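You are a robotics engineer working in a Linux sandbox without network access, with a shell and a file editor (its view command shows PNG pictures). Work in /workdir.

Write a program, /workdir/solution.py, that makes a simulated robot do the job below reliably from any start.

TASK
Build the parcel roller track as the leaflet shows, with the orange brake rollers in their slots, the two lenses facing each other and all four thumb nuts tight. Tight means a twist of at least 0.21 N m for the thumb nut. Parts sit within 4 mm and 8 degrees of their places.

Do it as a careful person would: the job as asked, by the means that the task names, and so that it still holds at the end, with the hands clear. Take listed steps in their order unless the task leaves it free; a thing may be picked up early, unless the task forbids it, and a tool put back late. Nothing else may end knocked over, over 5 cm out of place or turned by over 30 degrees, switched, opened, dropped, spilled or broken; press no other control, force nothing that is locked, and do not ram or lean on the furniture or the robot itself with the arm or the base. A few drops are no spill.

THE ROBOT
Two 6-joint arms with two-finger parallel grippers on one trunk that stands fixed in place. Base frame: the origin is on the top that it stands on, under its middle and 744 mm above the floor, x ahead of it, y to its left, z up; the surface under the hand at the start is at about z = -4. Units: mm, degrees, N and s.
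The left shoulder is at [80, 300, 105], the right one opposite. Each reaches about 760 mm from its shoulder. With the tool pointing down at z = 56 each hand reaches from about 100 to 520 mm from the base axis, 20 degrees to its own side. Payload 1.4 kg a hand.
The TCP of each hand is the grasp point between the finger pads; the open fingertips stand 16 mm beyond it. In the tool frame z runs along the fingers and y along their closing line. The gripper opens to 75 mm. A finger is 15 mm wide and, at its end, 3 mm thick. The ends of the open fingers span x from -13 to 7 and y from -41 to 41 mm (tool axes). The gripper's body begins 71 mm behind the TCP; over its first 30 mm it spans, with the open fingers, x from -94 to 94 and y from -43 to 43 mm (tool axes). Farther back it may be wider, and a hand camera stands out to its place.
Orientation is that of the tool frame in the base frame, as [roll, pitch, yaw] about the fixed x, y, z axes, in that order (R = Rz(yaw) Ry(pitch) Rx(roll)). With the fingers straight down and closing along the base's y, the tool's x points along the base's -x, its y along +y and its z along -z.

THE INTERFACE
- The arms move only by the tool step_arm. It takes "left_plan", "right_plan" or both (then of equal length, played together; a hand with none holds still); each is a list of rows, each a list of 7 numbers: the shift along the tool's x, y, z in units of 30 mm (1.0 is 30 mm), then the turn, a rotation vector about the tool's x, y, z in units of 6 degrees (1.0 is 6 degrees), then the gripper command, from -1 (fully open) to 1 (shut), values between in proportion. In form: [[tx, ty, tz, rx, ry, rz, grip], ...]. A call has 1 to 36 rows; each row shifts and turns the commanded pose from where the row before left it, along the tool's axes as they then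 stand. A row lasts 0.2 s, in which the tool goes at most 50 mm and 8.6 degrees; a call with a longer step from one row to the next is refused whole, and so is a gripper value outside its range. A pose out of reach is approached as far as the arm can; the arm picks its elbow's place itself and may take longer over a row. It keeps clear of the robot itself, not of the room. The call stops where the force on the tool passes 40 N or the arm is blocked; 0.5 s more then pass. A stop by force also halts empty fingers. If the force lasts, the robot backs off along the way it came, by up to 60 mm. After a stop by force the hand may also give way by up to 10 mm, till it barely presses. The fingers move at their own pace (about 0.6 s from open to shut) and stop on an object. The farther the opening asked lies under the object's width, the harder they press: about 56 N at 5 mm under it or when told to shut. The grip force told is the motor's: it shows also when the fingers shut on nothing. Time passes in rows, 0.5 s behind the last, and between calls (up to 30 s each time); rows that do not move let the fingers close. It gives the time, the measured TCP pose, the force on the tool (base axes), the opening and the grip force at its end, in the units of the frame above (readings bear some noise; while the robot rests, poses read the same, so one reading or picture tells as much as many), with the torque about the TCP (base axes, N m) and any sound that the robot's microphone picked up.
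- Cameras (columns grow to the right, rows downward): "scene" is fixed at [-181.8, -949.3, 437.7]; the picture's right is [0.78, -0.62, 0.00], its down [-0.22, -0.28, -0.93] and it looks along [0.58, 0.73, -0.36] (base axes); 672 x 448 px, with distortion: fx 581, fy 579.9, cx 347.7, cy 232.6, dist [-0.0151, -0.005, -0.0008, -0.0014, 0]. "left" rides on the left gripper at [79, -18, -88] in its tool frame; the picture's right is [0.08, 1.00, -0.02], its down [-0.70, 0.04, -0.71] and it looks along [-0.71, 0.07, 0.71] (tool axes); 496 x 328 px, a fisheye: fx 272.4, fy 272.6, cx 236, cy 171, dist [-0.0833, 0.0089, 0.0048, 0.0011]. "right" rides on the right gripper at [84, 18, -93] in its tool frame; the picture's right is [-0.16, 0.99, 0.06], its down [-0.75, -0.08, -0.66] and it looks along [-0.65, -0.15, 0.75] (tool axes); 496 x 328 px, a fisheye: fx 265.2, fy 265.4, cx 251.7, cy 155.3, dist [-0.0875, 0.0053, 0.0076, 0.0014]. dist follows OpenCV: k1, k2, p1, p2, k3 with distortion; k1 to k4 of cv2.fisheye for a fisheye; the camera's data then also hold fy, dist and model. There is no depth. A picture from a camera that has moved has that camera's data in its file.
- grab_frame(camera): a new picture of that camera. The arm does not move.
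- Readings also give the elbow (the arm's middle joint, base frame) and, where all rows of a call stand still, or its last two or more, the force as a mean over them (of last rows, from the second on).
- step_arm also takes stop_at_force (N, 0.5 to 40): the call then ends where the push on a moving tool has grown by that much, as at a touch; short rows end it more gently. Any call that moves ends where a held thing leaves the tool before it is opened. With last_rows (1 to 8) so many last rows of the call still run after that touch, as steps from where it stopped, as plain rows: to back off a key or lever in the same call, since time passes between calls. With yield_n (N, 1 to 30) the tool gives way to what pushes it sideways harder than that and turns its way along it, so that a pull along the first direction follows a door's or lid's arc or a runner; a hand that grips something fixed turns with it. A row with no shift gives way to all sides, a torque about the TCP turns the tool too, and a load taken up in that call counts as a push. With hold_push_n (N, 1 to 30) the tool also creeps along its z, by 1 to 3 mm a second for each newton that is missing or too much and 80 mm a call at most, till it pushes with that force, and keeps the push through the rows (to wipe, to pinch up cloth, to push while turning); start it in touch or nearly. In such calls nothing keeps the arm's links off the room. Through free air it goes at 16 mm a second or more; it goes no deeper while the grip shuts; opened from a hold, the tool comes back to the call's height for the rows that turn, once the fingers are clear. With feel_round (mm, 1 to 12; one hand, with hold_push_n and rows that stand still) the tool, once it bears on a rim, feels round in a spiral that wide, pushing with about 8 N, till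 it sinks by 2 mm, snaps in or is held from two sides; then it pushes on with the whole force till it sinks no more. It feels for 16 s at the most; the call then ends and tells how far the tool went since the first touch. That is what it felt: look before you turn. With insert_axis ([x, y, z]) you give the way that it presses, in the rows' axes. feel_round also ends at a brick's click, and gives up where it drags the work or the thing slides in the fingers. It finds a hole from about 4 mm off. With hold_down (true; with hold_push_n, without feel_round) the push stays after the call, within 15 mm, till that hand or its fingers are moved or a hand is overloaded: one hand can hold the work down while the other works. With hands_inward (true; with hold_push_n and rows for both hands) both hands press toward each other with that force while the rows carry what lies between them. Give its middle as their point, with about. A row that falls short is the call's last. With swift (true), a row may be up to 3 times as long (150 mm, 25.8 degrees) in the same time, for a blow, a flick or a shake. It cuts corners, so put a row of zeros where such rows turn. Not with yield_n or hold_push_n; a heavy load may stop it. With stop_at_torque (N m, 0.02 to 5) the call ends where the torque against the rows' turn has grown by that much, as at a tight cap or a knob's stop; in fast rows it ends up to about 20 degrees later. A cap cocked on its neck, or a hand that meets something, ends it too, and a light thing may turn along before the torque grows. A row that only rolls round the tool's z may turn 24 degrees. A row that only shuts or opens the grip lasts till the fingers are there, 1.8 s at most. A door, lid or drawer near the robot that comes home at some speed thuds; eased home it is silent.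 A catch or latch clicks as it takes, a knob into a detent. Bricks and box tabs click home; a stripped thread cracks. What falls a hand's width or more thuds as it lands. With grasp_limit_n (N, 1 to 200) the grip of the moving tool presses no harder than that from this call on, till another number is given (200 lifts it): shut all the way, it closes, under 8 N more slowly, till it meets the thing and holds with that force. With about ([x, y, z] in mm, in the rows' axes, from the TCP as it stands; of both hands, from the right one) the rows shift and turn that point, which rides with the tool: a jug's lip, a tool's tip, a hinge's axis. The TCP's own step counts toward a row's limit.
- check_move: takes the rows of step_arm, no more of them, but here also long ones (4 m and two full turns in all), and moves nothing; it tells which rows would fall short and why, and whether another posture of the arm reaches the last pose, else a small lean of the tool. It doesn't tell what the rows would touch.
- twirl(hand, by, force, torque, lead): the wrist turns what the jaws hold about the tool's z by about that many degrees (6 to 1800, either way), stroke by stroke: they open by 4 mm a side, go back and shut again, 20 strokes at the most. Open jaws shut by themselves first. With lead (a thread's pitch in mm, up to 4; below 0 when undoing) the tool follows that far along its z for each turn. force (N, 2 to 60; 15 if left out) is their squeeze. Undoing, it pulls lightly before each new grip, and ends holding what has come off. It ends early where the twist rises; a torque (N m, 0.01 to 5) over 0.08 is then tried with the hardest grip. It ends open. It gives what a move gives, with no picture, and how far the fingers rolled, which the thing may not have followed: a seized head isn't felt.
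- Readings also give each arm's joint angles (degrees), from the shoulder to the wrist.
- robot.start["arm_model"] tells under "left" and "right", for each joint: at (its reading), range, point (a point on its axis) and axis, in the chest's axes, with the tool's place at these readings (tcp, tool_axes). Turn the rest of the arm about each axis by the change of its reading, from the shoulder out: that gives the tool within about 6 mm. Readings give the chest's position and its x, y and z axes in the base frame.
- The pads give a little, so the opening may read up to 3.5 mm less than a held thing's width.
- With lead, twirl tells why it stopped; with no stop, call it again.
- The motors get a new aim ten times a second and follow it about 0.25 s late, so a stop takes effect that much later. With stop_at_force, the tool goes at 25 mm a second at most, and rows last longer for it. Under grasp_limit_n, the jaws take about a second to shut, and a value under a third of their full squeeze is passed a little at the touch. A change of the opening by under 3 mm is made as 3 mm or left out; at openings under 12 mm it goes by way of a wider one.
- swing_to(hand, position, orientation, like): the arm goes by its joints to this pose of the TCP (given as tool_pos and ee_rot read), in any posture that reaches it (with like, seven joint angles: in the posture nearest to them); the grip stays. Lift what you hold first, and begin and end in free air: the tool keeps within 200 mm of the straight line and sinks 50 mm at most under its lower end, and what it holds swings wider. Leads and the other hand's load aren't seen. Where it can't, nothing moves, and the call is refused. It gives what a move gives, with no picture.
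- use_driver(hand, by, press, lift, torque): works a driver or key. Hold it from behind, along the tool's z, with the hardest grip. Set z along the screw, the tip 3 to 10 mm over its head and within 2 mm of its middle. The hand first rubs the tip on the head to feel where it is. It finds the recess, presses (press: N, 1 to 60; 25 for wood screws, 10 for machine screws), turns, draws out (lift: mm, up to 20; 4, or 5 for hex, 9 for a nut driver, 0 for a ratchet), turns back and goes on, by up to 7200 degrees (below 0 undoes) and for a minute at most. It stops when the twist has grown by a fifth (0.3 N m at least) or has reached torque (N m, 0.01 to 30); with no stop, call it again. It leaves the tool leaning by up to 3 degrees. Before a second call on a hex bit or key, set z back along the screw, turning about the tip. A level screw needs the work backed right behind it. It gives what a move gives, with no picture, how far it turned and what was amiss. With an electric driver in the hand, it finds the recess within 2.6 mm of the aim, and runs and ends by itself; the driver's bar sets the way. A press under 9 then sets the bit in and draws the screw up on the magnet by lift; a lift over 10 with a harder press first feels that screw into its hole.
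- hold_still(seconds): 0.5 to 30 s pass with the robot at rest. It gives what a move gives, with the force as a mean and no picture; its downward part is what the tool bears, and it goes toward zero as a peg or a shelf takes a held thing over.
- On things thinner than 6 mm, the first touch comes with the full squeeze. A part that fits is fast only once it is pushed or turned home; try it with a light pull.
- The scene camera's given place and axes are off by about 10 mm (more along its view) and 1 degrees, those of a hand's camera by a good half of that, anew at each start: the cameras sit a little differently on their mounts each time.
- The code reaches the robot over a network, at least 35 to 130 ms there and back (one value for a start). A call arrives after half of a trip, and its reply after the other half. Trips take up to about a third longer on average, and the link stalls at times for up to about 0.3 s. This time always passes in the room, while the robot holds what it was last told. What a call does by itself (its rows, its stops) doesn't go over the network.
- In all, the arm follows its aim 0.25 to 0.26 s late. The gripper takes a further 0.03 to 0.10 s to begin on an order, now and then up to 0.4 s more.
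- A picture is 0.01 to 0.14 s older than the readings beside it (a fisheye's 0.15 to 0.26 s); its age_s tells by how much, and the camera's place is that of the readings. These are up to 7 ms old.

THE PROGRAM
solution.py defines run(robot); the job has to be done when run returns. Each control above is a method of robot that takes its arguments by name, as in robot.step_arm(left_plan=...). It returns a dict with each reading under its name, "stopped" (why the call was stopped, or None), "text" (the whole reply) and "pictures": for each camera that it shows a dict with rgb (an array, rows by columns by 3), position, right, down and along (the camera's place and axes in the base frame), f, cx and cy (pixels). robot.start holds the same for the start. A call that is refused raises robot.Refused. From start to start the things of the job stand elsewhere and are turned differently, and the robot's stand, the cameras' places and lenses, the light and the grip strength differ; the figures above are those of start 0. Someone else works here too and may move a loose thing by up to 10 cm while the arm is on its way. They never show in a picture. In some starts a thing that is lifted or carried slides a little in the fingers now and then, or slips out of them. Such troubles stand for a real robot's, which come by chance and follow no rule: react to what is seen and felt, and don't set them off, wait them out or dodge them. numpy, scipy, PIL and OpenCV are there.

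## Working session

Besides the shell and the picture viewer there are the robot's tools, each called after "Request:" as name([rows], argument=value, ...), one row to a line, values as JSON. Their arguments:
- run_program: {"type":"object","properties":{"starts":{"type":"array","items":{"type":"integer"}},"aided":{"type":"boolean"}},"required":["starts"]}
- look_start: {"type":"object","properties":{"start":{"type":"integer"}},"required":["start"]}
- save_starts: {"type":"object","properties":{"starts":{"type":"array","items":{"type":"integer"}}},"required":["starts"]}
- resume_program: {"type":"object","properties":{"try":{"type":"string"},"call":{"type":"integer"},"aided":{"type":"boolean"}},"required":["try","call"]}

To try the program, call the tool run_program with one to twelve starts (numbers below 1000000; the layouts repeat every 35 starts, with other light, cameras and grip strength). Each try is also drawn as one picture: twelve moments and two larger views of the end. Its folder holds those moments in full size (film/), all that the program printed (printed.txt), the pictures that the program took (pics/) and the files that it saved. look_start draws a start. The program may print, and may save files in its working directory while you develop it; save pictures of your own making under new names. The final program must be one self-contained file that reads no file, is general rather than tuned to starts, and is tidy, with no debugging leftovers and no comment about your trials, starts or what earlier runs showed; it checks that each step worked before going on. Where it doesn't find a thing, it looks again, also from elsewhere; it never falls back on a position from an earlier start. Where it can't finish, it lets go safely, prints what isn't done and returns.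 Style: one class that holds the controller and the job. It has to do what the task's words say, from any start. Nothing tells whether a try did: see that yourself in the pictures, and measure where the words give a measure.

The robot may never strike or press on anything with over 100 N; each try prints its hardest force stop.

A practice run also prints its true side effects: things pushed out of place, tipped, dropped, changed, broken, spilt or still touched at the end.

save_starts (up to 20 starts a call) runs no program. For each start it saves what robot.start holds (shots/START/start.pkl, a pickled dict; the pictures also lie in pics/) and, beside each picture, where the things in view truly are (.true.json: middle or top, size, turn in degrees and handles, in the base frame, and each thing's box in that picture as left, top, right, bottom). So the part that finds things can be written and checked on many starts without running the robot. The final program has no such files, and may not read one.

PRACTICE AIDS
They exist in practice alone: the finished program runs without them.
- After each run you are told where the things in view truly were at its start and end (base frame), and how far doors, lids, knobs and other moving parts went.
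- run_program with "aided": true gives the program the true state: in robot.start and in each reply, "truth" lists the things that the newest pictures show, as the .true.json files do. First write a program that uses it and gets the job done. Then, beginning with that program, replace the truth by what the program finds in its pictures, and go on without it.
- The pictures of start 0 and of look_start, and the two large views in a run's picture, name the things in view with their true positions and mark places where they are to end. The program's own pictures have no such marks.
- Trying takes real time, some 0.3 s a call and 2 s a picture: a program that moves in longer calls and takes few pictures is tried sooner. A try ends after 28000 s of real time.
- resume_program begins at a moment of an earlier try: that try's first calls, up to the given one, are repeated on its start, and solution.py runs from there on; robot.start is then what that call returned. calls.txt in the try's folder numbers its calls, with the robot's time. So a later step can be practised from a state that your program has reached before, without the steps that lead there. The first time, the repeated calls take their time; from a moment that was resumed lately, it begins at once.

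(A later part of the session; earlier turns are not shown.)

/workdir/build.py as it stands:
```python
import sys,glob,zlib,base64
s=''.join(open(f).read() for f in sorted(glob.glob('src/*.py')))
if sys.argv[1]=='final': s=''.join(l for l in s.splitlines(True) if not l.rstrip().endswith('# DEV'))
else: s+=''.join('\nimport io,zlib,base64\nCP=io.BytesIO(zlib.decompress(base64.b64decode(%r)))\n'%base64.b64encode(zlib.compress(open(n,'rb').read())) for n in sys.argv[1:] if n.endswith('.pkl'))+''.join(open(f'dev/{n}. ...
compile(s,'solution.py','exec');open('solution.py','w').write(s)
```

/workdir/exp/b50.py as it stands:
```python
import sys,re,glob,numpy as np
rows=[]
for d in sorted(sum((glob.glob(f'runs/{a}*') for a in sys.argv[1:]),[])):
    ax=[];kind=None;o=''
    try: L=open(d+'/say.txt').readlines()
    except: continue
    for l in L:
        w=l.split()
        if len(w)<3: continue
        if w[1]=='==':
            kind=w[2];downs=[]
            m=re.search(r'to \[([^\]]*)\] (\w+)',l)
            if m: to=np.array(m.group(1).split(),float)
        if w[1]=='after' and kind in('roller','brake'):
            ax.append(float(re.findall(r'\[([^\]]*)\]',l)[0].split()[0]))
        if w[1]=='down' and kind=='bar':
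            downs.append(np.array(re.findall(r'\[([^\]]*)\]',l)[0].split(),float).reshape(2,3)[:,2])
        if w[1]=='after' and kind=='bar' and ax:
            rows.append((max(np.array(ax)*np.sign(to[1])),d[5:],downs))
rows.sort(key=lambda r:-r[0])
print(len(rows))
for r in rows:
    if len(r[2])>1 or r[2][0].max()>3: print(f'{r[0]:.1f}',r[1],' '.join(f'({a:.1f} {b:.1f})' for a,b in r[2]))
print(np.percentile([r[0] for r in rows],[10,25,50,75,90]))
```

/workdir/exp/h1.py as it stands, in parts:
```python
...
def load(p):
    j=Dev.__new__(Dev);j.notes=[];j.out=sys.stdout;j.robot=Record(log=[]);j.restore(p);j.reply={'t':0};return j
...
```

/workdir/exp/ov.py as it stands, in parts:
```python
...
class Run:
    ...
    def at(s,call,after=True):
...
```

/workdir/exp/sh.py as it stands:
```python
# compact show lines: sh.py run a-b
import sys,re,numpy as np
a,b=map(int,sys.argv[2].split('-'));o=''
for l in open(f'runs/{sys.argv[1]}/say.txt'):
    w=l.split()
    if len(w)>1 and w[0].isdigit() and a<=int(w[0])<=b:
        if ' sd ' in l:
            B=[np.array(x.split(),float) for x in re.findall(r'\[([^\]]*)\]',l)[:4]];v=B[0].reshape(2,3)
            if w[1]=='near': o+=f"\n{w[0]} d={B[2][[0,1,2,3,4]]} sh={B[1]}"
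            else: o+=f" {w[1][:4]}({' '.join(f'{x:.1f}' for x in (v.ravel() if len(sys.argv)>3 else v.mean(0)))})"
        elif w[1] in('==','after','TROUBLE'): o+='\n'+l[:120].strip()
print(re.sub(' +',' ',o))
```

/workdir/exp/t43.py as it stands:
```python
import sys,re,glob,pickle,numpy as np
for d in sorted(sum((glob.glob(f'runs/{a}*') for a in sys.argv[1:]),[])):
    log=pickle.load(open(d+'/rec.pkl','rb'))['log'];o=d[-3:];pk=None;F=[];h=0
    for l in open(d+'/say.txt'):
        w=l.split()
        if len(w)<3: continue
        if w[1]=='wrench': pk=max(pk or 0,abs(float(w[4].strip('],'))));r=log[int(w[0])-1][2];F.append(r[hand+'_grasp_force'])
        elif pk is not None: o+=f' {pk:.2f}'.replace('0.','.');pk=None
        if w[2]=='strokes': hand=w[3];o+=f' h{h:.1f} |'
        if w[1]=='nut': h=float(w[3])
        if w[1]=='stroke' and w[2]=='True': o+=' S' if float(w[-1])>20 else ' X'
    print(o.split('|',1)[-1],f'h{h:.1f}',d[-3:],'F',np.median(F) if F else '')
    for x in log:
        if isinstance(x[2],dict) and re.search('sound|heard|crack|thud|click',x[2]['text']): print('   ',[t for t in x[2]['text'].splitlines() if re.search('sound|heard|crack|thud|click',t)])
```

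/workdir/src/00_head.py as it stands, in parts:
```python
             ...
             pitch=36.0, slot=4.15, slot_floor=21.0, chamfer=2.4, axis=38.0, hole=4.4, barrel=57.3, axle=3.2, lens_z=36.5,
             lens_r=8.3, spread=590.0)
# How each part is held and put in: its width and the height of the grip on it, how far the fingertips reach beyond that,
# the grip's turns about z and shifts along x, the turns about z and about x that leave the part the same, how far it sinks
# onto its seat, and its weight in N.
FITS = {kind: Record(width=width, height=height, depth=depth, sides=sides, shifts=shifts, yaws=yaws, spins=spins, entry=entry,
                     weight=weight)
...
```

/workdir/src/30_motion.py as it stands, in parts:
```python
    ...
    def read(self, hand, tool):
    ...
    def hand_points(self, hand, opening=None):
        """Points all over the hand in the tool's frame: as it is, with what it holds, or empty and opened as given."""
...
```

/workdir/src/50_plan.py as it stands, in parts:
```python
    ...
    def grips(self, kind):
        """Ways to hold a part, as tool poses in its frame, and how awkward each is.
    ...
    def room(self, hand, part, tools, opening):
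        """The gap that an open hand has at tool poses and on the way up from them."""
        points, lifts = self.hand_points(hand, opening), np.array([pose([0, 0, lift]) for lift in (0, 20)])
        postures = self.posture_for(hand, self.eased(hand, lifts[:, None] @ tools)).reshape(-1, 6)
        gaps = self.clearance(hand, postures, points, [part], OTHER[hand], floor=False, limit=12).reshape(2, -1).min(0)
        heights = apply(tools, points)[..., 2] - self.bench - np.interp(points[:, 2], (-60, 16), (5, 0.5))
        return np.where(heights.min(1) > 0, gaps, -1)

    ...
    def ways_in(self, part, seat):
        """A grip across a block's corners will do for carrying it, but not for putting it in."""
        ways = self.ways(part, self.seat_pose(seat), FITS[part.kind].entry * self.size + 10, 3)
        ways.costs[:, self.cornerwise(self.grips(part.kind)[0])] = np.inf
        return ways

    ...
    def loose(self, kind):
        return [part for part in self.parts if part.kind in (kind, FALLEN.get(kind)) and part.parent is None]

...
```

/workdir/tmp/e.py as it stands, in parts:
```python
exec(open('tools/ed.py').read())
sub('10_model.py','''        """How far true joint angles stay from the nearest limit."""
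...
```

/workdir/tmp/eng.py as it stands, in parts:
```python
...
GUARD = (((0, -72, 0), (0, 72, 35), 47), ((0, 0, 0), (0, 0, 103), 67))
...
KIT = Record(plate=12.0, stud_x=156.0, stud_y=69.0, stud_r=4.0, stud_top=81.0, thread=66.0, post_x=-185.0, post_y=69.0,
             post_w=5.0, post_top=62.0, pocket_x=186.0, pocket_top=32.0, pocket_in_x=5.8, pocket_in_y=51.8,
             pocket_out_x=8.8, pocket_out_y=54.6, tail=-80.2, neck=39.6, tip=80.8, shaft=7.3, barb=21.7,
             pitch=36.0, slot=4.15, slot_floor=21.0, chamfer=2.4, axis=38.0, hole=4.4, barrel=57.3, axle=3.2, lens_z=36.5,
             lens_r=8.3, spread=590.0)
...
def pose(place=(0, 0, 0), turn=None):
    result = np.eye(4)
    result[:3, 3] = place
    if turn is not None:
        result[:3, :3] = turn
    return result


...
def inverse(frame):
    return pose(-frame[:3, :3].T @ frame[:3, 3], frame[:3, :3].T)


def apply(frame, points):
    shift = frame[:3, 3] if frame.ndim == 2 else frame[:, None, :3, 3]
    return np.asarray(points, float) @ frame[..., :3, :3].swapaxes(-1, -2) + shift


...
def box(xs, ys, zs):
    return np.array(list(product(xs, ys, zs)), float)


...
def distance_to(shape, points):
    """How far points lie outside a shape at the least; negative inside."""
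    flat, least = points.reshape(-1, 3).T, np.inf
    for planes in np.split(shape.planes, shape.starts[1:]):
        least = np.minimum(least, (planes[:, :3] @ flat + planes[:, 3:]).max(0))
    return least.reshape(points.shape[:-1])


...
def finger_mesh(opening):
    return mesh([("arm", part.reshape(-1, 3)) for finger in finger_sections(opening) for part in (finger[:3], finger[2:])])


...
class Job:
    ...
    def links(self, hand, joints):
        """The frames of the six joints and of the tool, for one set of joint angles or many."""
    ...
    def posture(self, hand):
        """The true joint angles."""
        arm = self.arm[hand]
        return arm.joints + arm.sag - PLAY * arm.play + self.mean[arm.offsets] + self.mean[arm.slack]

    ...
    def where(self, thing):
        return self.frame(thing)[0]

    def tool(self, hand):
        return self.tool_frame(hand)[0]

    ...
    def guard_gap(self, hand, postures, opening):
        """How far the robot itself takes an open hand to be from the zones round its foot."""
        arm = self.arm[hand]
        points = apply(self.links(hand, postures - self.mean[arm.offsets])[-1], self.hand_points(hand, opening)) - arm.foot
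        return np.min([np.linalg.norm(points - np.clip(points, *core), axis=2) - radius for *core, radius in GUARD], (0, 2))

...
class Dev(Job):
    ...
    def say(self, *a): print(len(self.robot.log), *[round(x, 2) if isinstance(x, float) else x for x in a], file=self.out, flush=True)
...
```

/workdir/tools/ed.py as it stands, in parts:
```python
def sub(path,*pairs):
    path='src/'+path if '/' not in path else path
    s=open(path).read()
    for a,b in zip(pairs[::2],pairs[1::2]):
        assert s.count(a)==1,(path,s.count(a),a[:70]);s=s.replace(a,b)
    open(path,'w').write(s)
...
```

```bash
cd /workdir; grep -E "==|TROUBLE" runs/045_start468/say.txt | awk '($1>330 && $1<600) || $1>1150' | cut -c1-140; python3 exp/sh.py 045_start468 380-535 x | cut -c1-300 | tail -12
```

```text
331 == roller left 8.53 [-0.31  0.   -0.95] [3.09 0.   9.51] [228.45 614.86] to [-126.    0.] True t 608.1
529 TROUBLE the roller doesn't go in
541 TROUBLE the roller was set down, to be sought afresh
552 == roller left 10.0 [ 0.1   0.   -0.99] [14.03  0.    9.95] [326.33 -80.1 ] to [-54.   0.] True t 931.1
589 == roller left 11.95 [-0.1   0.   -0.99] [1.05 0.   9.95] [377.06 513.72] to [-126.    0.] True t 996.5
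1180 == nut right 3.36 [ 0.41  0.   -0.91] [-3.66  0.   19.27] [558.52 -80.91] to [156.  69.] True t 2094.7
1217 == strokes left [ 0.  0. -1.] [-200. -430.]
1322 == nut left 5.28 [-0.31  0.   -0.95] [ 2.78  0.   19.61] [416.56 630.47] to [-156.  -69.] True t 2427.4
1350 == strokes left [-0.31  0.   -0.95] [-185. -225.]
1827 == reflector left 2.62 [ 0.    0.1  -0.99] [-0.   -0.73 43.13] [195.02 708.6 ] to [-185.   69.] True t 3219.0
1859 == sensor left 0.8 [-0.  0. -1.] [ 0.   -0.   43.17] [331.29 634.37] to [369.4  272.78] False t 3276.7
1877 == sensor left 2.95 [ 0.  0. -1.] [-0.   -0.   43.17] [367.83 274.18] to [-185.  -69.] True t 3313.8
1994 == stop right 2.07 [-0.21  0.   -0.98] [ 1.04  0.   65.18] [ 218.75 -342.22] to [186.   0.] True t 3507.3
 down(0.5 -2.1 14.8 0.5 -1.4 14.7)
382 d=[ 0.8 -0.3 1.1 0.5 0.7] sh=[0.85 0.6 ] watc(1.2 -0.6 27.3 1.2 -0.9 27.8) set(0.1 -0.4 25.4 0.1 -0.3 23.6) in(-0.5 -0.5 24.6 -0.6 -0.4 21.3) sunk(1.0 -1.2 14.4 0.9 -1.0 17.1) down(0.9 -1.2 13.8 0.9 -0.5 15.3) down(0.9 -1.3 14.3 0.9 -0.5 15.2) down(0.9 -1.7 14.7 0.9 -0.3 15.1)
406 d=[ 1.3 -0.1 0.2 0.7 0. ] sh=[0.86 0.62] set(-0.5 -0.7 27.0 -0.5 0.1 25.6) in(1.1 -0.1 21.3 1.1 -0.4 17.5) sunk(0.4 -0.6 13.7 0.4 -0.5 15.5) down(0.2 -0.4 14.2 0.2 -0.4 15.5) down(0.1 -0.3 14.6 0.1 -0.4 15.4) down(0.2 -0.7 14.8 0.2 -0.3 15.4)
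424 d=[ 1.3 -0.1 0.5 0.9 0.2] sh=[0.9 0.57] set(-0.0 -0.1 26.7 -0.0 -0.6 26.1) in(1.5 0.0 20.5 1.5 -0.5 16.9) sunk(0.3 0.6 13.6 0.3 2.1 15.8) down(-0.3 3.1 13.5 -0.3 2.2 14.9) down(-0.2 2.9 13.7 -0.2 2.2 14.9) down(-0.0 2.1 13.2 -0.1 2.5 14.7)
446 d=[ 1.6 0.1 -0.4 1. -0.5] sh=[0.88 0.62] watc(-0.3 -0.5 31.2 -0.3 -0.8 30.6) set(0.0 0.5 27.9 -0.0 0.3 25.0) in(1.1 0.7 22.2 0.9 0.2 16.2) sunk(0.8 -1.4 14.3 0.8 -1.9 15.6) down(1.3 -1.3 14.3 1.3 -1.7 15.1) down(1.2 -1.3 14.8 1.2 -1.9 15.3) down(1.3 -1.7 14.5 1.3 -1.7 15.3)
468 d=[ 1.6 0.1 0.1 0.8 -0.1] sh=[0.85 0.63] set(0.3 -0.1 25.2 0.3 -0.3 26.6) in(1.0 -0.2 20.7 1.0 -0.5 19.2) sunk(0.4 -1.7 15.9 0.4 -2.7 17.0) down(0.2 -1.2 14.2 0.2 -1.7 15.0) down(0.1 -1.1 14.3 0.1 -1.5 15.0) down(0.2 -1.4 14.0 0.2 -1.3 14.9)
487 d=[ 1.6 0.1 -0.2 0.3 -0.4] sh=[0.87 0.63] set(0.2 -0.1 26.2 0.2 -0.4 25.6) in(0.9 -0.1 21.0 0.9 -0.5 16.9) sunk(-0.8 -0.5 15.4 -0.9 0.8 15.8) down(-1.6 2.6 13.2 -1.6 1.4 13.6) down(-1.6 2.3 12.8 -1.6 1.3 13.8) down(-1.2 1.4 12.4 -1.2 1.4 13.7)
509 d=[ 1.9 0.1 -0.4 0.2 -0.5] sh=[0.87 0.58] watc(-2.9 0.1 32.0 -3.0 -0.1 30.8) set(-0.3 0.0 27.7 -0.3 -0.2 25.7) in(0.2 0.2 22.6 0.1 -0.2 17.0) sunk(-0.5 -1.1 15.7 -0.5 -1.6 15.7) down(-0.5 -1.1 13.9 -0.5 -1.5 14.3) down(-0.4 -1.7 13.8 -0.4 -1.3 14.3) down(-0.1 -2.6 13.6 -0.1 -1.2 14.1)
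529 TROUBLE the roller doesn't go in
```

```bash
cd /workdir; grep -E "EXTRA" runs/045_start468/say.txt | awk '($1>330 && $1<530)' | cut -c1-220 | head -4;  python3 exp/sh.py 045_start468 1877-1994 x | cut -c1-260 | head -8; cat > exp/g54.py <<'E'
exec(open('exp/ov.py').read())
R=Run('045_start468');sh=R.at(402);j=R.j;arm=j.arm['left'];print(arm.joints,j.posture('left'),j.tool('left')[:3,3],j.guard_gap('left',j.posture('left')[None],27))
H=j.hand_points('left',27);P=apply(j.links('left',arm.joints)[-1],H)-arm.foot
for *core,r in GUARD:
    d=np.linalg.norm(P-np.clip(P,*core),axis=1)-r;print(d.min(),H[d.argmin()])
E
OMP_NUM_THREADS=1 python3 exp/g54.py
```

```text
1877 == sensor left 2.95 [ 0. 0. -1.] [-0. -0. 43.17] [367.83 274.18] to [-185. -69.] True t 3313.8 hove(0.2 2.9 52.1 0.2 3.3 52.3)
1892 d=[-0.2 -0.5 -1.7 -1.4 0.4] sh=[0.91 0.8 ] set(-0.1 -0.4 28.8 -0.1 0.1 28.1) in(-0.3 0.1 23.4 -0.3 -0.3 22.0) sunk(0.4 0.1 16.3 0.4 0.2 16.4) down(-0.9 6.0 2.1 -0.9 5.9 2.0)
1909 after 0 0.97 [-0.96 0.34 -0.6 -0.32 0.19 -0.06] base [5.91 4.9 0. 0. 0. 3.16]
1994 == stop right 2.07 [-0.21 0. -0.98] [ 1.04 0. 65.18] [ 218.75 -342.22] to [186. 0.] True t 3507.3
[  2.51   8.44 118.1   72.22   0.74   4.25] [  1.83   9.33 117.53  71.43  -0.02   0.95] [233.78 307.44  52.76] [52.77]
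112.90474425141522 [  7.5 -16.   16. ]
53.417936161937334 [100.1   -3.23 -80.94]
```

```bash
cd /workdir; cat >> exp/g54.py <<'E'
k=KIT;PEGS=np.vstack([box((-k.stud_x,k.stud_x),(-k.stud_y,k.stud_y),[k.stud_top]),box([k.post_x],(-k.post_y,k.post_y),[k.post_top])])-(0,0,4)
tips=apply(j.where(j.base),j.size*PEGS)
for dz in (0,-14): print(distance_to(finger_mesh(27),apply(inverse(pose([0,0,dz])@j.tool('left')),tips))-4)
E
OMP_NUM_THREADS=1 python3 exp/g54.py | tail -2; grep -B30 "doesn't go in" runs/0[34]*/say.txt | grep TROUBLE | cut -c1-80 | awk -F'[/:-]' '{print $2, $4}' | sort | uniq | tr '\n' ';'
```

```text
[ 61.71   3.12 253.87 194.49  55.96  35.31]
[ 65.89  -7.06 251.83 196.21  60.14  25.22]
031_start131 672 TROUBLE the nut doesn't go in;031_start135 645 TROUBLE the bar doesn't go in;031_start135 843 TROUBLE the bar doesn't go in;037_start149 886 TROUBLE the nut doesn't go in;037_start153 598 TROUBLE the roller doesn't go in;037_start153 874 TROUBLE the roller doesn't go in;037_start161 1083 TROUBLE the nut doesn't go in;037_start162 1101 TROUBLE the bar doesn't go in;037_start162 1295 TROUBLE the bar doesn't go in;037_start162 1487 TROUBLE the bar doesn't go in;037_start162 1689 TROUBLE the bar doesn't go in;037_start162 694 TROUBLE the bar doesn't go in;037_start162 904 TROUBLE the bar doesn't go in;045_start468 529 TROUBLE the roller doesn't go in;
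```

```bash
cd /workdir; python3 - <<'E'
exec(open('tools/ed.py').read())
sub('src/00_head.py','''             lens_r=8.3, spread=590.0)
''','''             lens_r=8.3, spread=590.0)
# The tips of the studs and of the posts.
TIPS = np.array([(x, side * y, z) for side in (-1, 1) for x, y, z in (
    (KIT.stud_x, KIT.stud_y, KIT.stud_top), (-KIT.stud_x, KIT.stud_y, KIT.stud_top), (KIT.post_x, KIT.post_y, KIT.post_top))])
''')
sub('src/50_plan.py','''        heights = apply(tools, points)[..., 2]''','''        tips = apply(np.linalg.inv(tools) @ self.where(self.base), self.size * (TIPS - (0, 0, KIT.post_w)))
        gaps = np.minimum(gaps, distance_to(finger_mesh(round(opening)), tips).min(1) - KIT.post_w)
        heights = apply(tools, points)[..., 2]''')
E
python3 build.py full; cat > exp/g55.py <<'E'
exec(open("exp/g11.py").read())
T0=TIPS.copy()
def one(d):
    o=d[5:]
    for kinds,cp,n in ((['rail'],'rail',0),(['roller','brake'],'roller',0),(['bar'],'bar',0),(['nut'],'nut',0),(['reflector','sensor','stop'],'reflector',0)):
        j=load(sorted(glob.glob(d+f'/cp_*_{cp}.pkl'))[n]);j.snags=[]
        for s in sum(j.steps,[]):
            if s.kind in kinds and j.loose(s.kind):
                r=[]
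                for far in (1,0):
                    TIPS[:]=T0+far*1e4;r.append((j.ways_in(j.loose(s.kind)[0],s).costs+j.grips(s.kind)[1]).min())
                if r[1]-r[0]>0.7: o+=f' | {s.kind}{s.local[:2,3]} {r[0]:.1f}>{r[1]:.1f}'
    return o
print('\n'.join(par(one,['runs/'+d for d in ('045_start468','045_start409','045_start202','045_start226','045_start209','042_start227','042_start185','042_start180')])))
E
OMP_NUM_THREADS=1 timeout 570 python3 exp/g55.py
```

```text
045_start468 | roller[-126.    0.] 2.8>3.7
045_start409
045_start202
045_start226
045_start209
042_start227
042_start185
042_start180
```

```bash
cd /workdir; rm -rf tmp/src_v9; cp -r src tmp/src_v9; python3 build.py full; df -h /workdir | tail -1; cat exp/sum.py
```

```text
/dev/vda        252G   11G   72G  13% /
# per-run digest of say.txt: kind[hand] seconds, attempts, jumps of the held part
import sys,re,glob,numpy as np
for d in sorted(sum((glob.glob(f'runs/{a}*') for a in sys.argv[1:]),[])):
    L=open(d+'/say.txt').read().splitlines();out=[];last=None;t0=None
    if len(L)<3: continue
    for l in L:
        w=l.split()
        if len(w)<2: continue
        if w[1]=='==' and w[2]!='strokes':
            t=float(w[-1]);out.append(f'{w[2][:3]}');last=None
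        elif w[1]=='after':
            if w[2]!='0': out[-1]+=f'*{w[2]}@{w[0]}'
        elif w[1]=='TROUBLE':
            m=f"!{' '.join(w[2:])[4:34]}"
            if not out or m not in out[-1]: out.append(f'{w[0]}{m}!')
        elif w[1] in('inspect','BASE'): out[-1]+=f'({w[1]}@{w[0]})'
        elif w[1]=='held' or ' sd ' in l:
            B=re.findall(r'\[([^\]]*)\]',l);v=np.array(B[0 if w[1]=='held' else 2].split(),float)
            dv=v-(0 if last is None else last);last=v
            if np.abs(dv).max()>2.5: out[-1]+=f"<{w[0]}{w[1]} {' '.join(f'{x:.0f}' for x in dv[[0,1,2,4]]+0.0).replace('-0','0')}>"
    print(d[5:],' '.join(out)[:1500],L[-1][:40]);print()
```

Request:
run_program(starts=[611,617,608,622,612,164,165,166])

```text
start 611: the program ran to its end; ended at 2889 s after 1441 calls; force stops 0; side effects: none; picture: runs/050_start611/film.png
truly, at the start (base frame, mm): track base middle [254.0, 31.0, 41.0], turned -86.0 degrees; slotted rail middle [378.0, 302.0, 16.0], turned -83.0 degrees; guide bar middle [421.0, 265.0, 9.0], turned -84.0 degrees; slotted rail middle [404.0, -140.0, 16.0], turned 92.0 degrees; guide bar middle [466.0, -163.0, 9.0], turned -84.0 degrees; roller middle [223.0, 498.0, 19.0], turned -94.0 degrees; roller middle [293.0, -399.0, 19.0], turned -84.0 degrees; roller middle [215.0, 377.0, 19.0], turned -94.0 degrees; roller middle [274.0, -218.0, 19.0], turned -84.0 degrees; brake roller middle [211.0, 316.0, 19.0], turned -94.0 degrees; roller middle [287.0, -339.0, 19.0], turned -84.0 degrees; brake roller middle [219.0, 438.0, 19.0], turned -94.0 degrees; roller middle [280.0, -278.0, 19.0], turned -84.0 degrees; end stop middle [262.0, -480.0, 44.0], turned 118.0 degrees; light sensor middle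 [471.0, 514.0, 25.0], turned 126.0 degrees; reflector middle [-19.0, 276.0, 25.0], turned 19.0 degrees
truly, at the end (base frame, mm): track base middle [254.0, 30.0, 41.0], turned -86.0 degrees; slotted rail middle [327.0, 37.0, 30.0], turned 94.0 degrees; guide bar middle [327.0, 37.0, 58.0], turned -86.0 degrees; slotted rail middle [181.0, 26.0, 30.0], turned 94.0 degrees; guide bar middle [182.0, 25.0, 58.0], turned -86.0 degrees; roller middle [247.0, 164.0, 38.0], turned -86.0 degrees; roller middle [260.0, -24.0, 38.0], turned -86.0 degrees; roller middle [252.0, 88.0, 38.0], turned -86.0 degrees; roller middle [254.0, 51.0, 38.0], turned -86.0 degrees; brake roller middle [264.0, -63.0, 38.0], turned 94.0 degrees; roller middle [250.0, 125.0, 38.0], turned -86.0 degrees; brake roller middle [258.0, 13.0, 38.0], turned -86.0 degrees; roller middle [266.0, -101.0, 38.0], turned -86.0 degrees; end stop middle [268.0, -164.0, 51.0], turned 94.0 degrees; reflector middle [312.0, 230.0, 68.0], turned -86.0 degrees; thumb nut middle [314.0, 199.0, 77.0], turned -92.0 degrees
Mishap: the bar isn't where it should be
Mishap: the bar lies on its side
The track is built.

start 617: the program ran to its end; ended at 2379 s after 1204 calls; force stops 0; side effects: none; picture: runs/050_start617/film.png
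truly, at the start (base frame, mm): track base middle [357.0, -29.0, 33.0], turned -95.0 degrees; slotted rail middle [497.0, 208.0, 9.0], turned -88.0 degrees; guide bar middle [554.0, 160.0, 2.0], turned -95.0 degrees; slotted rail middle [467.0, -300.0, 9.0], turned -94.0 degrees; guide bar middle [516.0, -274.0, 2.0], turned -96.0 degrees; roller middle [385.0, 391.0, 12.0], turned -97.0 degrees; roller middle [292.0, -450.0, 11.0], turned -86.0 degrees; roller middle [371.0, 274.0, 12.0], turned -97.0 degrees; roller middle [280.0, -273.0, 11.0], turned -86.0 degrees; brake roller middle [364.0, 215.0, 12.0], turned -97.0 degrees; roller middle [288.0, -391.0, 11.0], turned -86.0 degrees; brake roller middle [378.0, 332.0, 12.0], turned -97.0 degrees; roller middle [284.0, -332.0, 11.0], turned -86.0 degrees; end stop middle [194.0, -524.0, 36.0], turned 19.0 degrees; light sensor middle [188.0, 231.0, 17.0], turned -48.0 degrees; thumb nut middle [290.0, 494.0, -1.0], turned 15.0 degrees
truly, at the end (base frame, mm): track base middle [357.0, -29.0, 33.0], turned -95.0 degrees; slotted rail middle [286.0, -23.0, 22.0], turned 85.0 degrees; guide bar middle [288.0, -24.0, 49.0], turned -95.0 degrees; slotted rail middle [427.0, -35.0, 22.0], turned -96.0 degrees; guide bar middle [426.0, -37.0, 49.0], turned -95.0 degrees; roller middle [370.0, 99.0, 30.0], turned -95.0 degrees; roller middle [352.0, -83.0, 30.0], turned -95.0 degrees; roller middle [363.0, 25.0, 30.0], turned -95.0 degrees; roller middle [346.0, -157.0, 30.0], turned -95.0 degrees; brake roller middle [355.0, -47.0, 30.0], turned -95.0 degrees; roller middle [366.0, 62.0, 30.0], turned -95.0 degrees; brake roller middle [350.0, -120.0, 30.0], turned -95.0 degrees; roller middle [360.0, -10.0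, 30.0], turned -95.0 degrees; end stop middle [338.0, -218.0, 43.0], turned 85.0 degrees; light sensor middle [305.0, 165.0, 58.0], turned -95.0 degrees; reflector middle [444.0, 151.0, 58.0], turned -95.0 degrees
The track is built.

start 608: the program ran to its end; ended at 2858 s after 1455 calls; force stops 0; side effects: none; picture: runs/050_start608/film.png
truly, at the start (base frame, mm): track base middle [233.0, 183.0, 31.0], turned -89.0 degrees; slotted rail middle [411.0, 403.0, 8.0], turned -94.0 degrees; guide bar middle [474.0, 455.0, 1.0], turned -99.0 degrees; slotted rail middle [440.0, -54.0, 8.0], turned -84.0 degrees; guide bar middle [491.0, -49.0, 1.0], turned -89.0 degrees; roller middle [228.0, 616.0, 11.0], turned -118.0 degrees; roller middle [329.0, -255.0, 11.0], turned -89.0 degrees; roller middle [174.0, 513.0, 11.0], turned -118.0 degrees; roller middle [326.0, -81.0, 11.0], turned -89.0 degrees; brake roller middle [147.0, 461.0, 11.0], turned -118.0 degrees; roller middle [328.0, -197.0, 11.0], turned -89.0 degrees; brake roller middle [201.0, 564.0, 11.0], turned -118.0 degrees; roller middle [327.0, -139.0, 11.0], turned -89.0 degrees; end stop middle [215.0, -343.0, 34.0], turned 75.0 degrees; light sensor middle [329.0, 633.0, 16.0], turned 41.0 degrees; reflector middle [193.0, 707.0, 16.0], turned 68.0 degrees
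truly, at the end (base frame, mm): track base middle [233.0, 183.0, 31.0], turned -89.0 degrees; slotted rail middle [162.0, 183.0, 21.0], turned 91.0 degrees; guide bar middle [303.0, 184.0, 48.0], turned 91.0 degrees; slotted rail middle [302.0, 184.0, 21.0], turned -90.0 degrees; guide bar middle [163.0, 182.0, 48.0], turned -90.0 degrees; roller middle [230.0, 309.0, 29.0], turned 91.0 degrees; roller middle [235.0, 56.0, 29.0], turned -89.0 degrees; roller middle [231.0, 274.0, 29.0], turned -89.0 degrees; roller middle [234.0, 237.0, 29.0], turned -89.0 degrees; brake roller middle [236.0, 94.0, 29.0], turned -89.0 degrees; roller middle [235.0, 130.0, 29.0], turned -89.0 degrees; brake roller middle [235.0, 165.0, 29.0], turned 91.0 degrees; roller middle [235.0, 202.0, 29.0], turned -89.0 degrees; end stop middle [234.0, -3.0, 41.0], turned 91.0 degrees; light sensor middle [161.0, 368.0, 57.0], turned -89.0 degrees; reflector middle [300.0, 370.0, 57.0], turned -90.0 degrees
The track is built.

start 622: the program ran to its end; ended at 2742 s after 1413 calls; force stops 0; side effects: none; picture: runs/050_start622/film.png
truly, at the start (base frame, mm): track base middle [292.0, 161.0, 31.0], turned -77.0 degrees; slotted rail middle [414.0, 392.0, 7.0], turned -84.0 degrees; guide bar middle [468.0, 360.0, 1.0], turned -80.0 degrees; slotted rail middle [473.0, -74.0, 7.0], turned -74.0 degrees; guide bar middle [525.0, -46.0, 1.0], turned -69.0 degrees; roller middle [240.0, 596.0, 10.0], turned -73.0 degrees; roller middle [354.0, -259.0, 10.0], turned -77.0 degrees; roller middle [274.0, 486.0, 10.0], turned -73.0 degrees; roller middle [316.0, -91.0, 10.0], turned -77.0 degrees; brake roller middle [290.0, 431.0, 10.0], turned -73.0 degrees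; roller middle [341.0, -203.0, 10.0], turned -77.0 degrees; brake roller middle [257.0, 541.0, 10.0], turned -73.0 degrees; roller middle [329.0, -147.0, 10.0], turned -77.0 degrees; end stop middle [384.0, -348.0, 34.0], turned 95.0 degrees; light sensor middle [503.0, 605.0, 15.0], turned 21.0 degrees; reflector middle [408.0, 670.0, 15.0], turned -57.0 degrees
truly, at the end (base frame, mm): track base middle [292.0, 161.0, 31.0], turned -77.0 degrees; slotted rail middle [359.0, 178.0, 20.0], turned 103.0 degrees; guide bar middle [359.0, 177.0, 47.0], turned 103.0 degrees; slotted rail middle [226.0, 145.0, 20.0], turned -77.0 degrees; guide bar middle [226.0, 145.0, 47.0], turned -77.0 degrees; roller middle [274.0, 248.0, 28.0], turned -76.0 degrees; roller middle [303.0, 108.0, 28.0], turned -76.0 degrees; roller middle [287.0, 178.0, 28.0], turned -77.0 degrees; roller middle [266.0, 284.0, 28.0], turned -76.0 degrees; brake roller middle [311.0, 74.0, 28.0], turned -77.0 degrees; roller middle [319.0, 40.0, 28.0], turned -76.0 degrees; brake roller middle [295.0, 144.0, 28.0], turned -77.0 degrees; roller middle [279.0, 213.0, 28.0], turned -76.0 degrees; end stop middle [333.0, -18.0, 41.0], turned 103.0 degrees; light sensor middle [183.0, 324.0, 56.0], turned -77.0 degrees; reflector middle [317.0, 354.0, 56.0], turned -77.0 degrees
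The track is built.

start 612: the program ran to its end; ended at 2767 s after 1294 calls; force stops 0; side effects: none; picture: runs/050_start612/film.png
truly, at the start (base frame, mm): track base middle [326.0, 74.0, 38.0], turned -82.0 degrees; slotted rail middle [428.0, 276.0, 12.0], turned 103.0 degrees; guide bar middle [485.0, 340.0, 5.0], turned -76.0 degrees; slotted rail middle [488.0, -121.0, 12.0], turned -88.0 degrees; guide bar middle [562.0, -155.0, 5.0], turned -86.0 degrees; roller middle [269.0, 507.0, 16.0], turned -82.0 degrees; roller middle [384.0, -358.0, 15.0], turned -82.0 degrees; roller middle [285.0, 383.0, 16.0], turned -82.0 degrees; roller middle [359.0, -172.0, 15.0], turned -82.0 degrees; brake roller middle [293.0, 321.0, 16.0], turned -82.0 degrees; roller middle [376.0, -296.0, 15.0], turned -82.0 degrees; brake roller middle [277.0, 445.0, 16.0], turned -82.0 degrees; roller middle [368.0, -234.0, 15.0], turned -82.0 degrees; end stop middle [500.0, -427.0, 41.0], turned 122.0 degrees; light sensor middle [105.0, 410.0, 21.0], turned 9.0 degrees; reflector middle [586.0, 462.0, 21.0], turned -140.0 degrees
truly, at the end (base frame, mm): track base middle [327.0, 74.0, 38.0], turned -82.0 degrees; slotted rail middle [400.0, 84.0, 26.0], turned 98.0 degrees; guide bar middle [400.0, 83.0, 55.0], turned -82.0 degrees; slotted rail middle [252.0, 64.0, 26.0], turned -82.0 degrees; guide bar middle [253.0, 64.0, 55.0], turned -82.0 degrees; roller middle [321.0, 132.0, 35.0], turned -82.0 degrees; roller middle [316.0, 170.0, 35.0], turned -82.0 degrees; roller middle [310.0, 209.0, 35.0], turned -82.0 degrees; roller middle [347.0, -61.0, 35.0], turned -82.0 degrees; brake roller middle [342.0, -23.0, 35.0], turned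 -82.0 degrees; roller middle [336.0, 17.0, 35.0], turned -82.0 degrees; brake roller middle [331.0, 56.0, 35.0], turned -82.0 degrees; roller middle [326.0, 94.0, 35.0], turned -82.0 degrees; end stop middle [353.0, -125.0, 49.0], turned 97.0 degrees; light sensor middle [226.0, 261.0, 65.0], turned -82.0 degrees; reflector middle [374.0, 282.0, 65.0], turned -82.0 degrees
Mishap: the left arm was stopped on its way
The track is built.

start 164: the program ran to its end; ended at 2777 s after 1372 calls; force stops 0; side effects: none; picture: runs/050_start164/film.png
truly, at the start (base frame, mm): track base middle [284.0, -123.0, 37.0], turned -101.0 degrees; slotted rail middle [440.0, 16.0, 12.0], turned -102.0 degrees; guide bar middle [486.0, 56.0, 5.0], turned -102.0 degrees; slotted rail middle [391.0, -384.0, 12.0], turned -100.0 degrees; guide bar middle [433.0, -383.0, 5.0], turned -100.0 degrees; roller middle [320.0, 347.0, 15.0], turned -79.0 degrees; roller middle [204.0, -549.0, 15.0], turned -101.0 degrees; roller middle [343.0, 226.0, 15.0], turned -79.0 degrees; roller middle [238.0, -369.0, 15.0], turned -101.0 degrees; brake roller middle [354.0, 166.0, 15.0], turned -79.0 degrees; roller middle [216.0, -489.0, 15.0], turned -101.0 degrees; brake roller middle [332.0, 287.0, 15.0], turned -79.0 degrees; roller middle [227.0, -429.0, 15.0], turned -101.0 degrees; end stop middle [139.0, -588.0, 40.0], turned 98.0 degrees; light sensor middle [463.0, 261.0, 21.0], turned -153.0 degrees; reflector middle [173.0, 145.0, 21.0], turned -124.0 degrees
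truly, at the end (base frame, mm): track base middle [284.0, -123.0, 37.0], turned -101.0 degrees; slotted rail middle [356.0, -137.0, 26.0], turned -101.0 degrees; guide bar middle [212.0, -109.0, 54.0], turned -101.0 degrees; slotted rail middle [212.0, -110.0, 26.0], turned 79.0 degrees; guide bar middle [357.0, -136.0, 54.0], turned -101.0 degrees; roller middle [304.0, -30.0, 34.0], turned -101.0 degrees; roller middle [275.0, -180.0, 34.0], turned -101.0 degrees; roller middle [311.0, 7.0, 34.0], turned -101.0 degrees; roller middle [290.0, -105.0, 34.0], turned -101.0 degrees; brake roller middle [268.0, -217.0, 34.0], turned -101.0 degrees; roller middle [297.0, -68.0, 34.0], turned -101.0 degrees; brake roller middle [283.0, -142.0, 34.0], turned -101.0 degrees; roller middle [261.0, -255.0, 34.0], turned -101.0 degrees; end stop middle [248.0, -316.0, 48.0], turned -101.0 degrees; light sensor middle [249.0, 83.0, 64.0], turned -100.0 degrees; reflector middle [391.0, 56.0, 64.0], turned -101.0 degrees
The track is built.

start 165: the program ran to its end; ended at 2328 s after 1164 calls; force stops 0; side effects: none; picture: runs/050_start165/film.png
truly, at the start (base frame, mm): track base middle [342.0, -30.0, 35.0], turned -90.0 degrees; slotted rail middle [478.0, 232.0, 13.0], turned -87.0 degrees; guide bar middle [547.0, 198.0, 7.0], turned -101.0 degrees; slotted rail middle [474.0, -283.0, 13.0], turned -90.0 degrees; guide bar middle [511.0, -242.0, 7.0], turned -89.0 degrees; roller middle [307.0, 428.0, 16.0], turned -108.0 degrees; roller middle [345.0, -431.0, 16.0], turned -89.0 degrees; roller middle [274.0, 325.0, 16.0], turned -108.0 degrees; roller middle [341.0, -269.0, 16.0], turned -89.0 degrees; brake roller middle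 [258.0, 274.0, 16.0], turned -108.0 degrees; roller middle [344.0, -377.0, 16.0], turned -89.0 degrees; brake roller middle [291.0, 377.0, 16.0], turned -108.0 degrees; roller middle [342.0, -323.0, 16.0], turned -89.0 degrees; end stop middle [246.0, -518.0, 38.0], turned -132.0 degrees; light sensor middle [650.0, 291.0, 20.0], turned -176.0 degrees; reflector middle [140.0, 126.0, 20.0], turned 38.0 degrees
truly, at the end (base frame, mm): track base middle [342.0, -30.0, 35.0], turned -90.0 degrees; slotted rail middle [278.0, -29.0, 25.0], turned -90.0 degrees; guide bar middle [279.0, -29.0, 50.0], turned -90.0 degrees; slotted rail middle [407.0, -30.0, 25.0], turned -90.0 degrees; guide bar middle [407.0, -30.0, 50.0], turned -90.0 degrees; roller middle [344.0, 88.0, 32.0], turned -90.0 degrees; roller middle [344.0, -80.0, 32.0], turned -90.0 degrees; roller middle [345.0, 55.0, 32.0], turned -90.0 degrees; roller middle [345.0, -12.0, 32.0], turned -90.0 degrees; brake roller middle [344.0, -46.0, 32.0], turned -90.0 degrees; roller middle [342.0, -147.0, 32.0], turned -90.0 degrees; brake roller middle [343.0, -113.0, 32.0], turned -90.0 degrees; roller middle [345.0, 21.0, 32.0], turned -90.0 degrees; end stop middle [341.0, -202.0, 44.0], turned -90.0 degrees; light sensor middle [279.0, 143.0, 59.0], turned -90.0 degrees; reflector middle [407.0, 143.0, 59.0], turned -91.0 degrees
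Mishap: the rail isn't where it should be
The track is built.

start 166: the program ran to its end; ended at 2427 s after 1232 calls; force stops 0; side effects: none; picture: runs/050_start166/film.png
truly, at the start (base frame, mm): track base middle [288.0, -11.0, 36.0], turned -80.0 degrees; slotted rail middle [375.0, 225.0, 14.0], turned -82.0 degrees; guide bar middle [448.0, 215.0, 7.0], turned -79.0 degrees; slotted rail middle [427.0, -174.0, 14.0], turned -91.0 degrees; guide bar middle [496.0, -168.0, 7.0], turned -85.0 degrees; roller middle [256.0, 426.0, 17.0], turned -99.0 degrees; roller middle [304.0, -433.0, 17.0], turned -85.0 degrees; roller middle [238.0, 320.0, 17.0], turned -99.0 degrees; roller middle [289.0, -271.0, 17.0], turned -85.0 degrees; brake roller middle [229.0, 267.0, 17.0], turned -99.0 degrees; roller middle [299.0, -378.0, 17.0], turned -85.0 degrees; brake roller middle [247.0, 373.0, 17.0], turned -99.0 degrees; roller middle [294.0, -327.0, 17.0], turned -85.0 degrees; end stop middle [253.0, -490.0, 38.0], turned 99.0 degrees; light sensor middle [385.0, 537.0, 21.0], turned 21.0 degrees; reflector middle [581.0, 403.0, 21.0], turned 75.0 degrees
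truly, at the end (base frame, mm): track base middle [288.0, -11.0, 36.0], turned -80.0 degrees; slotted rail middle [351.0, -1.0, 26.0], turned -80.0 degrees; guide bar middle [351.0, 0.0, 51.0], turned -80.0 degrees; slotted rail middle [224.0, -23.0, 26.0], turned 100.0 degrees; guide bar middle [225.0, -21.0, 51.0], turned 100.0 degrees; roller middle [267.0, 103.0, 33.0], turned -80.0 degrees; roller middle [298.0, -60.0, 33.0], turned -80.0 degrees; roller middle [273.0, 69.0, 33.0], turned -80.0 degrees; roller middle [310.0, -127.0, 33.0], turned -80.0 degrees; brake roller middle [301.0, -94.0, 33.0], turned 100.0 degrees; roller middle [282.0, 37.0, 33.0], turned -80.0 degrees; brake roller middle [293.0, -27.0, 33.0], turned -80.0 degrees; roller middle [287.0, 6.0, 33.0], turned -80.0 degrees; end stop middle [316.0, -180.0, 45.0], turned 100.0 degrees; light sensor middle [196.0, 146.0, 59.0], turned -81.0 degrees; reflector middle [322.0, 168.0, 59.0], turned -80.0 degrees
Mishap: the nut isn't where it should be
The track is built.
```

```bash
cd /workdir; python3 exp/sum.py 050 | cut -c1-600; python3 exp/t43.py 050 | cut -c1-200; python3 exp/b50.py 050; for s in 165 166 608; do grep -E "axial|after" runs/050_start$s/say.txt | awk '{if($2=="axial") {printf "%s ",$3;f=1} else if(f) {gsub(/\[ */,"");printf "-> %s; ",$5;f=0}}'; echo; done
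```

```text
050_start164 rai rai rol rol rol rol rol rol bra bra bar*2@553 bar nut nut nut nut<1109held -4 -1 0 -1><1131sunk8 3 0 -1 0>*1@1137 ref(inspect@1278) sen sen(inspect@1326) sto(inspect@1366) 1372 real 4013.59 cpu 208.76

050_start165 rai rai 165!rail isn't where it should be! rai rol rol rol rol rol rol bra bra bar bar nut nut nut nut ref(inspect@1060) sen sen(inspect@1116) sto<1129held 4 0 1 -2>(inspect@1160) 1164 real 3183.81 cpu 203.15

050_start166 rai*1@174 rai rol rol rol rol rol*1@395 rol bra bra bar bar nut nut 709!nut isn't where it should be! nut nut nut ref(inspect@1148) sen(inspect@1191) sto(inspect@1226) 1232 real 3337.67 cpu 210.82

050_start608 rai rai<174hover 0 0 -4 0> rol rol rol rol rol rol<373hover 0 0 -1 4> bra bra bar*1@514 bar nut<566hover 0 0 -3 0> nut nut nut ref(inspect@1365) sen sen(inspect@1414) sto(inspect@1451) 1455 real 4072.32 cpu 211.54

 S .57 h1.4 | S .53 h1.3 | .09 S .56 h1.0 | S .53 h0.9 164 F 49.9
 S .53 h1.2 | .07 S .58 h0.9 | .07 .07 S .53 h0.3 | .08 S .54 h0.8 165 F 49.9
 S .55 h1.0 | S .54 h1.2 | S .53 h1.0 | .07 .08 .05 .07 S .59 h-0.1 166 F 56.0
 .08 .06 .10 S .54 h-1.6 | S .52 h0.9 | .08 .08 S .51 h-1.3 | S .62 h1.5 608 F 56.9
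 S .54 h1.0 | .07 S .55 h0.8 | S .52 h1.2 | .11 S .57 h0.8 611 F 57.8
 .52 h1.2 | S .51 h1.1 | .17 S .54 h0.2 | S .51 h1.1 612 F 52.9
 .07 S .20 S .61 h0.0 | .10 S .56 h1.1 | .09 S .51 h1.0 | S .53 h1.2 617 F 60.0
 .53 h-1.2 | .11 .09 S .54 h-0.8 | S .53 h1.9 | S .52 h1.4 622 F 50.849999999999994
15
1.8 050_start166 (4.2 4.4) (1.3 2.6)
1.2 050_start622 (6.7 4.3) (6.1 5.4) (5.2 6.1)
1.1 050_start617 (5.4 6.3) (2.2 1.5)
1.1 050_start622 (3.2 4.8) (3.0 1.2)
0.6 050_start164 (4.6 5.4) (4.5 5.4) (1.7 0.6)
[0.38  0.535 1.07  1.28  1.472]
0.75 -> 1.46; 0.37 -> 1.22; 0.31 -> 1.44; -0.87 -> -0.83; 0.55 -> 0.89; 0.35 -> 0.02; 1.39 0.43 -> -0.67; 0.82 -> 0.66; 
-2.01 -1.7 -1.39 -1.42 1.5 -> 0.23; 0.81 -> 0.55; 0.84 -> 0.5; -3.0 -1.64 -1.56 1.85 1.8 -> 0.34; -2.68 -2.78 -2.74 0.83 -> 0.8; -0.32 -> -0.36; 0.81 -> 0.66; 0.94 -> 1.77; 
-0.51 -> -0.51; -1.47 -0.62 -> -1.24; -3.77 -1.5 -1.65 -1.56 -1.45 -> -0.2; -0.68 -> 0.02; -1.41 -0.37 -> -1.36; -0.28 -> -0.7; -1.4 -0.62 -> -0.24; -2.33 -2.03 0.82 -> 0.41; Traceback (most recent call last):
  File "/workdir/exp/sum.py", line 10, in <module>
    t=float(w[-1]);out.append(f'{w[2][:3]}');last=None
ValueError: could not convert string to float: 'True'
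```

```bash
cd /workdir; sed -i "s/t=float(w\[-1\]);out/out/" exp/sum.py; cat > exp/b51.py <<'E'
import sys,re,glob,numpy as np
rows=[]
for d in sorted(sum((glob.glob(f'runs/{a}*') for a in sys.argv[1:]),[])):
    ax=[];kind=None
    try: L=open(d+'/say.txt').readlines()
    except: continue
    for l in L:
        w=l.split()
        if len(w)<3: continue
        B=[np.array(x.replace(',',' ').split(),float) for x in re.findall(r'\[([-0-9. ,e]*)\]',l)]
        if w[1]=='==':
            kind=w[2];downs=[]
            if kind=='bar': gz,gp,to=B[0],B[1],B[3]
        if w[1]=='after' and kind in('roller','brake'): ax.append(B[0][0])
        if w[1]=='down' and kind=='bar': downs.append((B[0].reshape(2,3),B[2]))
        if w[1]=='after' and kind=='bar' and ax:
            s=np.sign(to[1]);v=downs[0][0]
            rows.append((v[:,2].mean(),max(np.array(ax)*s),v[:,0].mean()*s,abs(gz[0]),abs(gp[0]),downs[0][1][2],len(downs),int(d.split('start')[1])))
R=np.array(rows);np.set_printoptions(precision=1,suppress=True,linewidth=150)
print('height roller outward tilt shift slipz pushes start');print(R[R[:,0]>3.2])
for name,m in (('stall',R[:,0]>3.2),('ok',R[:,0]<2.5)): print(name,m.sum(),R[m,1:6].mean(0).round(2).tolist(),R[m,1:6].std(0).round(2).tolist())
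o=R[:,1]-R[:,2]
for a,b in((-9,0),(0,1),(1,2),(2,3),(3,9)): m=(o>a)&(o<=b);print(a,b,m.sum(),(R[m,0]>3.2).sum())
E
python3 exp/b51.py 031 035 037 042 045 050; python3 exp/sum.py 050_start61 050_start622 | cut -c1-500
```

```text
height roller outward tilt shift slipz pushes start
[[  5.8   1.9   0.1   0.3   3.1  -1.    3.  136. ]
 [  4.7   2.9   0.2   0.1   1.1  -0.4   3.  137. ]
 [  5.    0.9  -0.3   0.1   1.1   0.3   2.  138. ]
 [  3.9   1.6   0.4   0.1   1.1   1.    3.  156. ]
 [  4.9   3.1  -0.2   0.    0.    0.1   3.  146. ]
 [  3.5   1.3  -0.7   0.4   4.1  -1.1   2.  153. ]
 [  3.8   2.   -0.6   0.    0.    0.4   3.  503. ]
 [  3.7   3.    1.    0.4   4.1  -0.7   2.  503. ]
 [  5.    0.6   0.7   0.    0.    0.    3.  164. ]
 [  4.3   1.8   0.2   0.2   2.1  -0.6   2.  166. ]
 [  5.8   1.1  -1.    0.2   2.1   1.    2.  617. ]
 [  5.5   1.2  -0.8   0.1   1.1   1.6   3.  622. ]
 [  4.    1.1   0.1   0.3   3.1   1.2   2.  622. ]]
stall 13 [1.74, -0.08, 0.17, 1.74, 0.14] [0.81, 0.56, 0.14, 1.41, 0.84]
ok 90 [1.29, 0.22, 0.16, 1.63, 0.08] [0.97, 0.57, 0.16, 1.55, 0.98]
-9 0 15 1
0 1 37 0
1 2 35 7
2 3 20 4
3 9 5 1
050_start611 rai rai rol rol rol<260held 0 0 -3 -3> rol rol rol bra bra bar 461!bar isn't where it should be! bar 479!bar lies on its side! bar pas*1@608 nut nut<825hover 0 0 -4 -2>*2@861 nut*2@1082 nut*2@1216 ref ref(inspect@1362) sen(inspect@1398) sto(inspect@1437) 1441 real 3961.79 cpu 233.71

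050_start612 rai rai<174hover 0 0 -5 -1> rol rol rol rol rol rol bra bra bar bar nut nut nut nut ref 1134!left arm was stopped on its wa! ref ref<1169hover 0 2 -3 0>(inspect@1185) sen sen(inspect@1242)(inspect@1246) sto<1258held 3 0 0 -1>(inspect@1288) 1294 real 3938.96 cpu 201.51

050_start617 rai rai rol rol rol rol rol rol bra bra bar bar nut nut nut<818held -3 0 -1 0>*2@858 nut*1@997 ref(inspect@1118) sen(inspect@1156) sto<1177watch2 -1 0 3 0>(inspect@1198) 1204 real 3363.72 cpu 190.68

050_start622 rai rai rol rol rol rol<324held 4 -1 0 0> rol rol bra bra bar bar*2@593 nut nut nut nut rak nut ref(inspect@1304) sen sen(inspect@1364) sto(inspect@1409) 1413 real 3732.55 cpu 237.1
```

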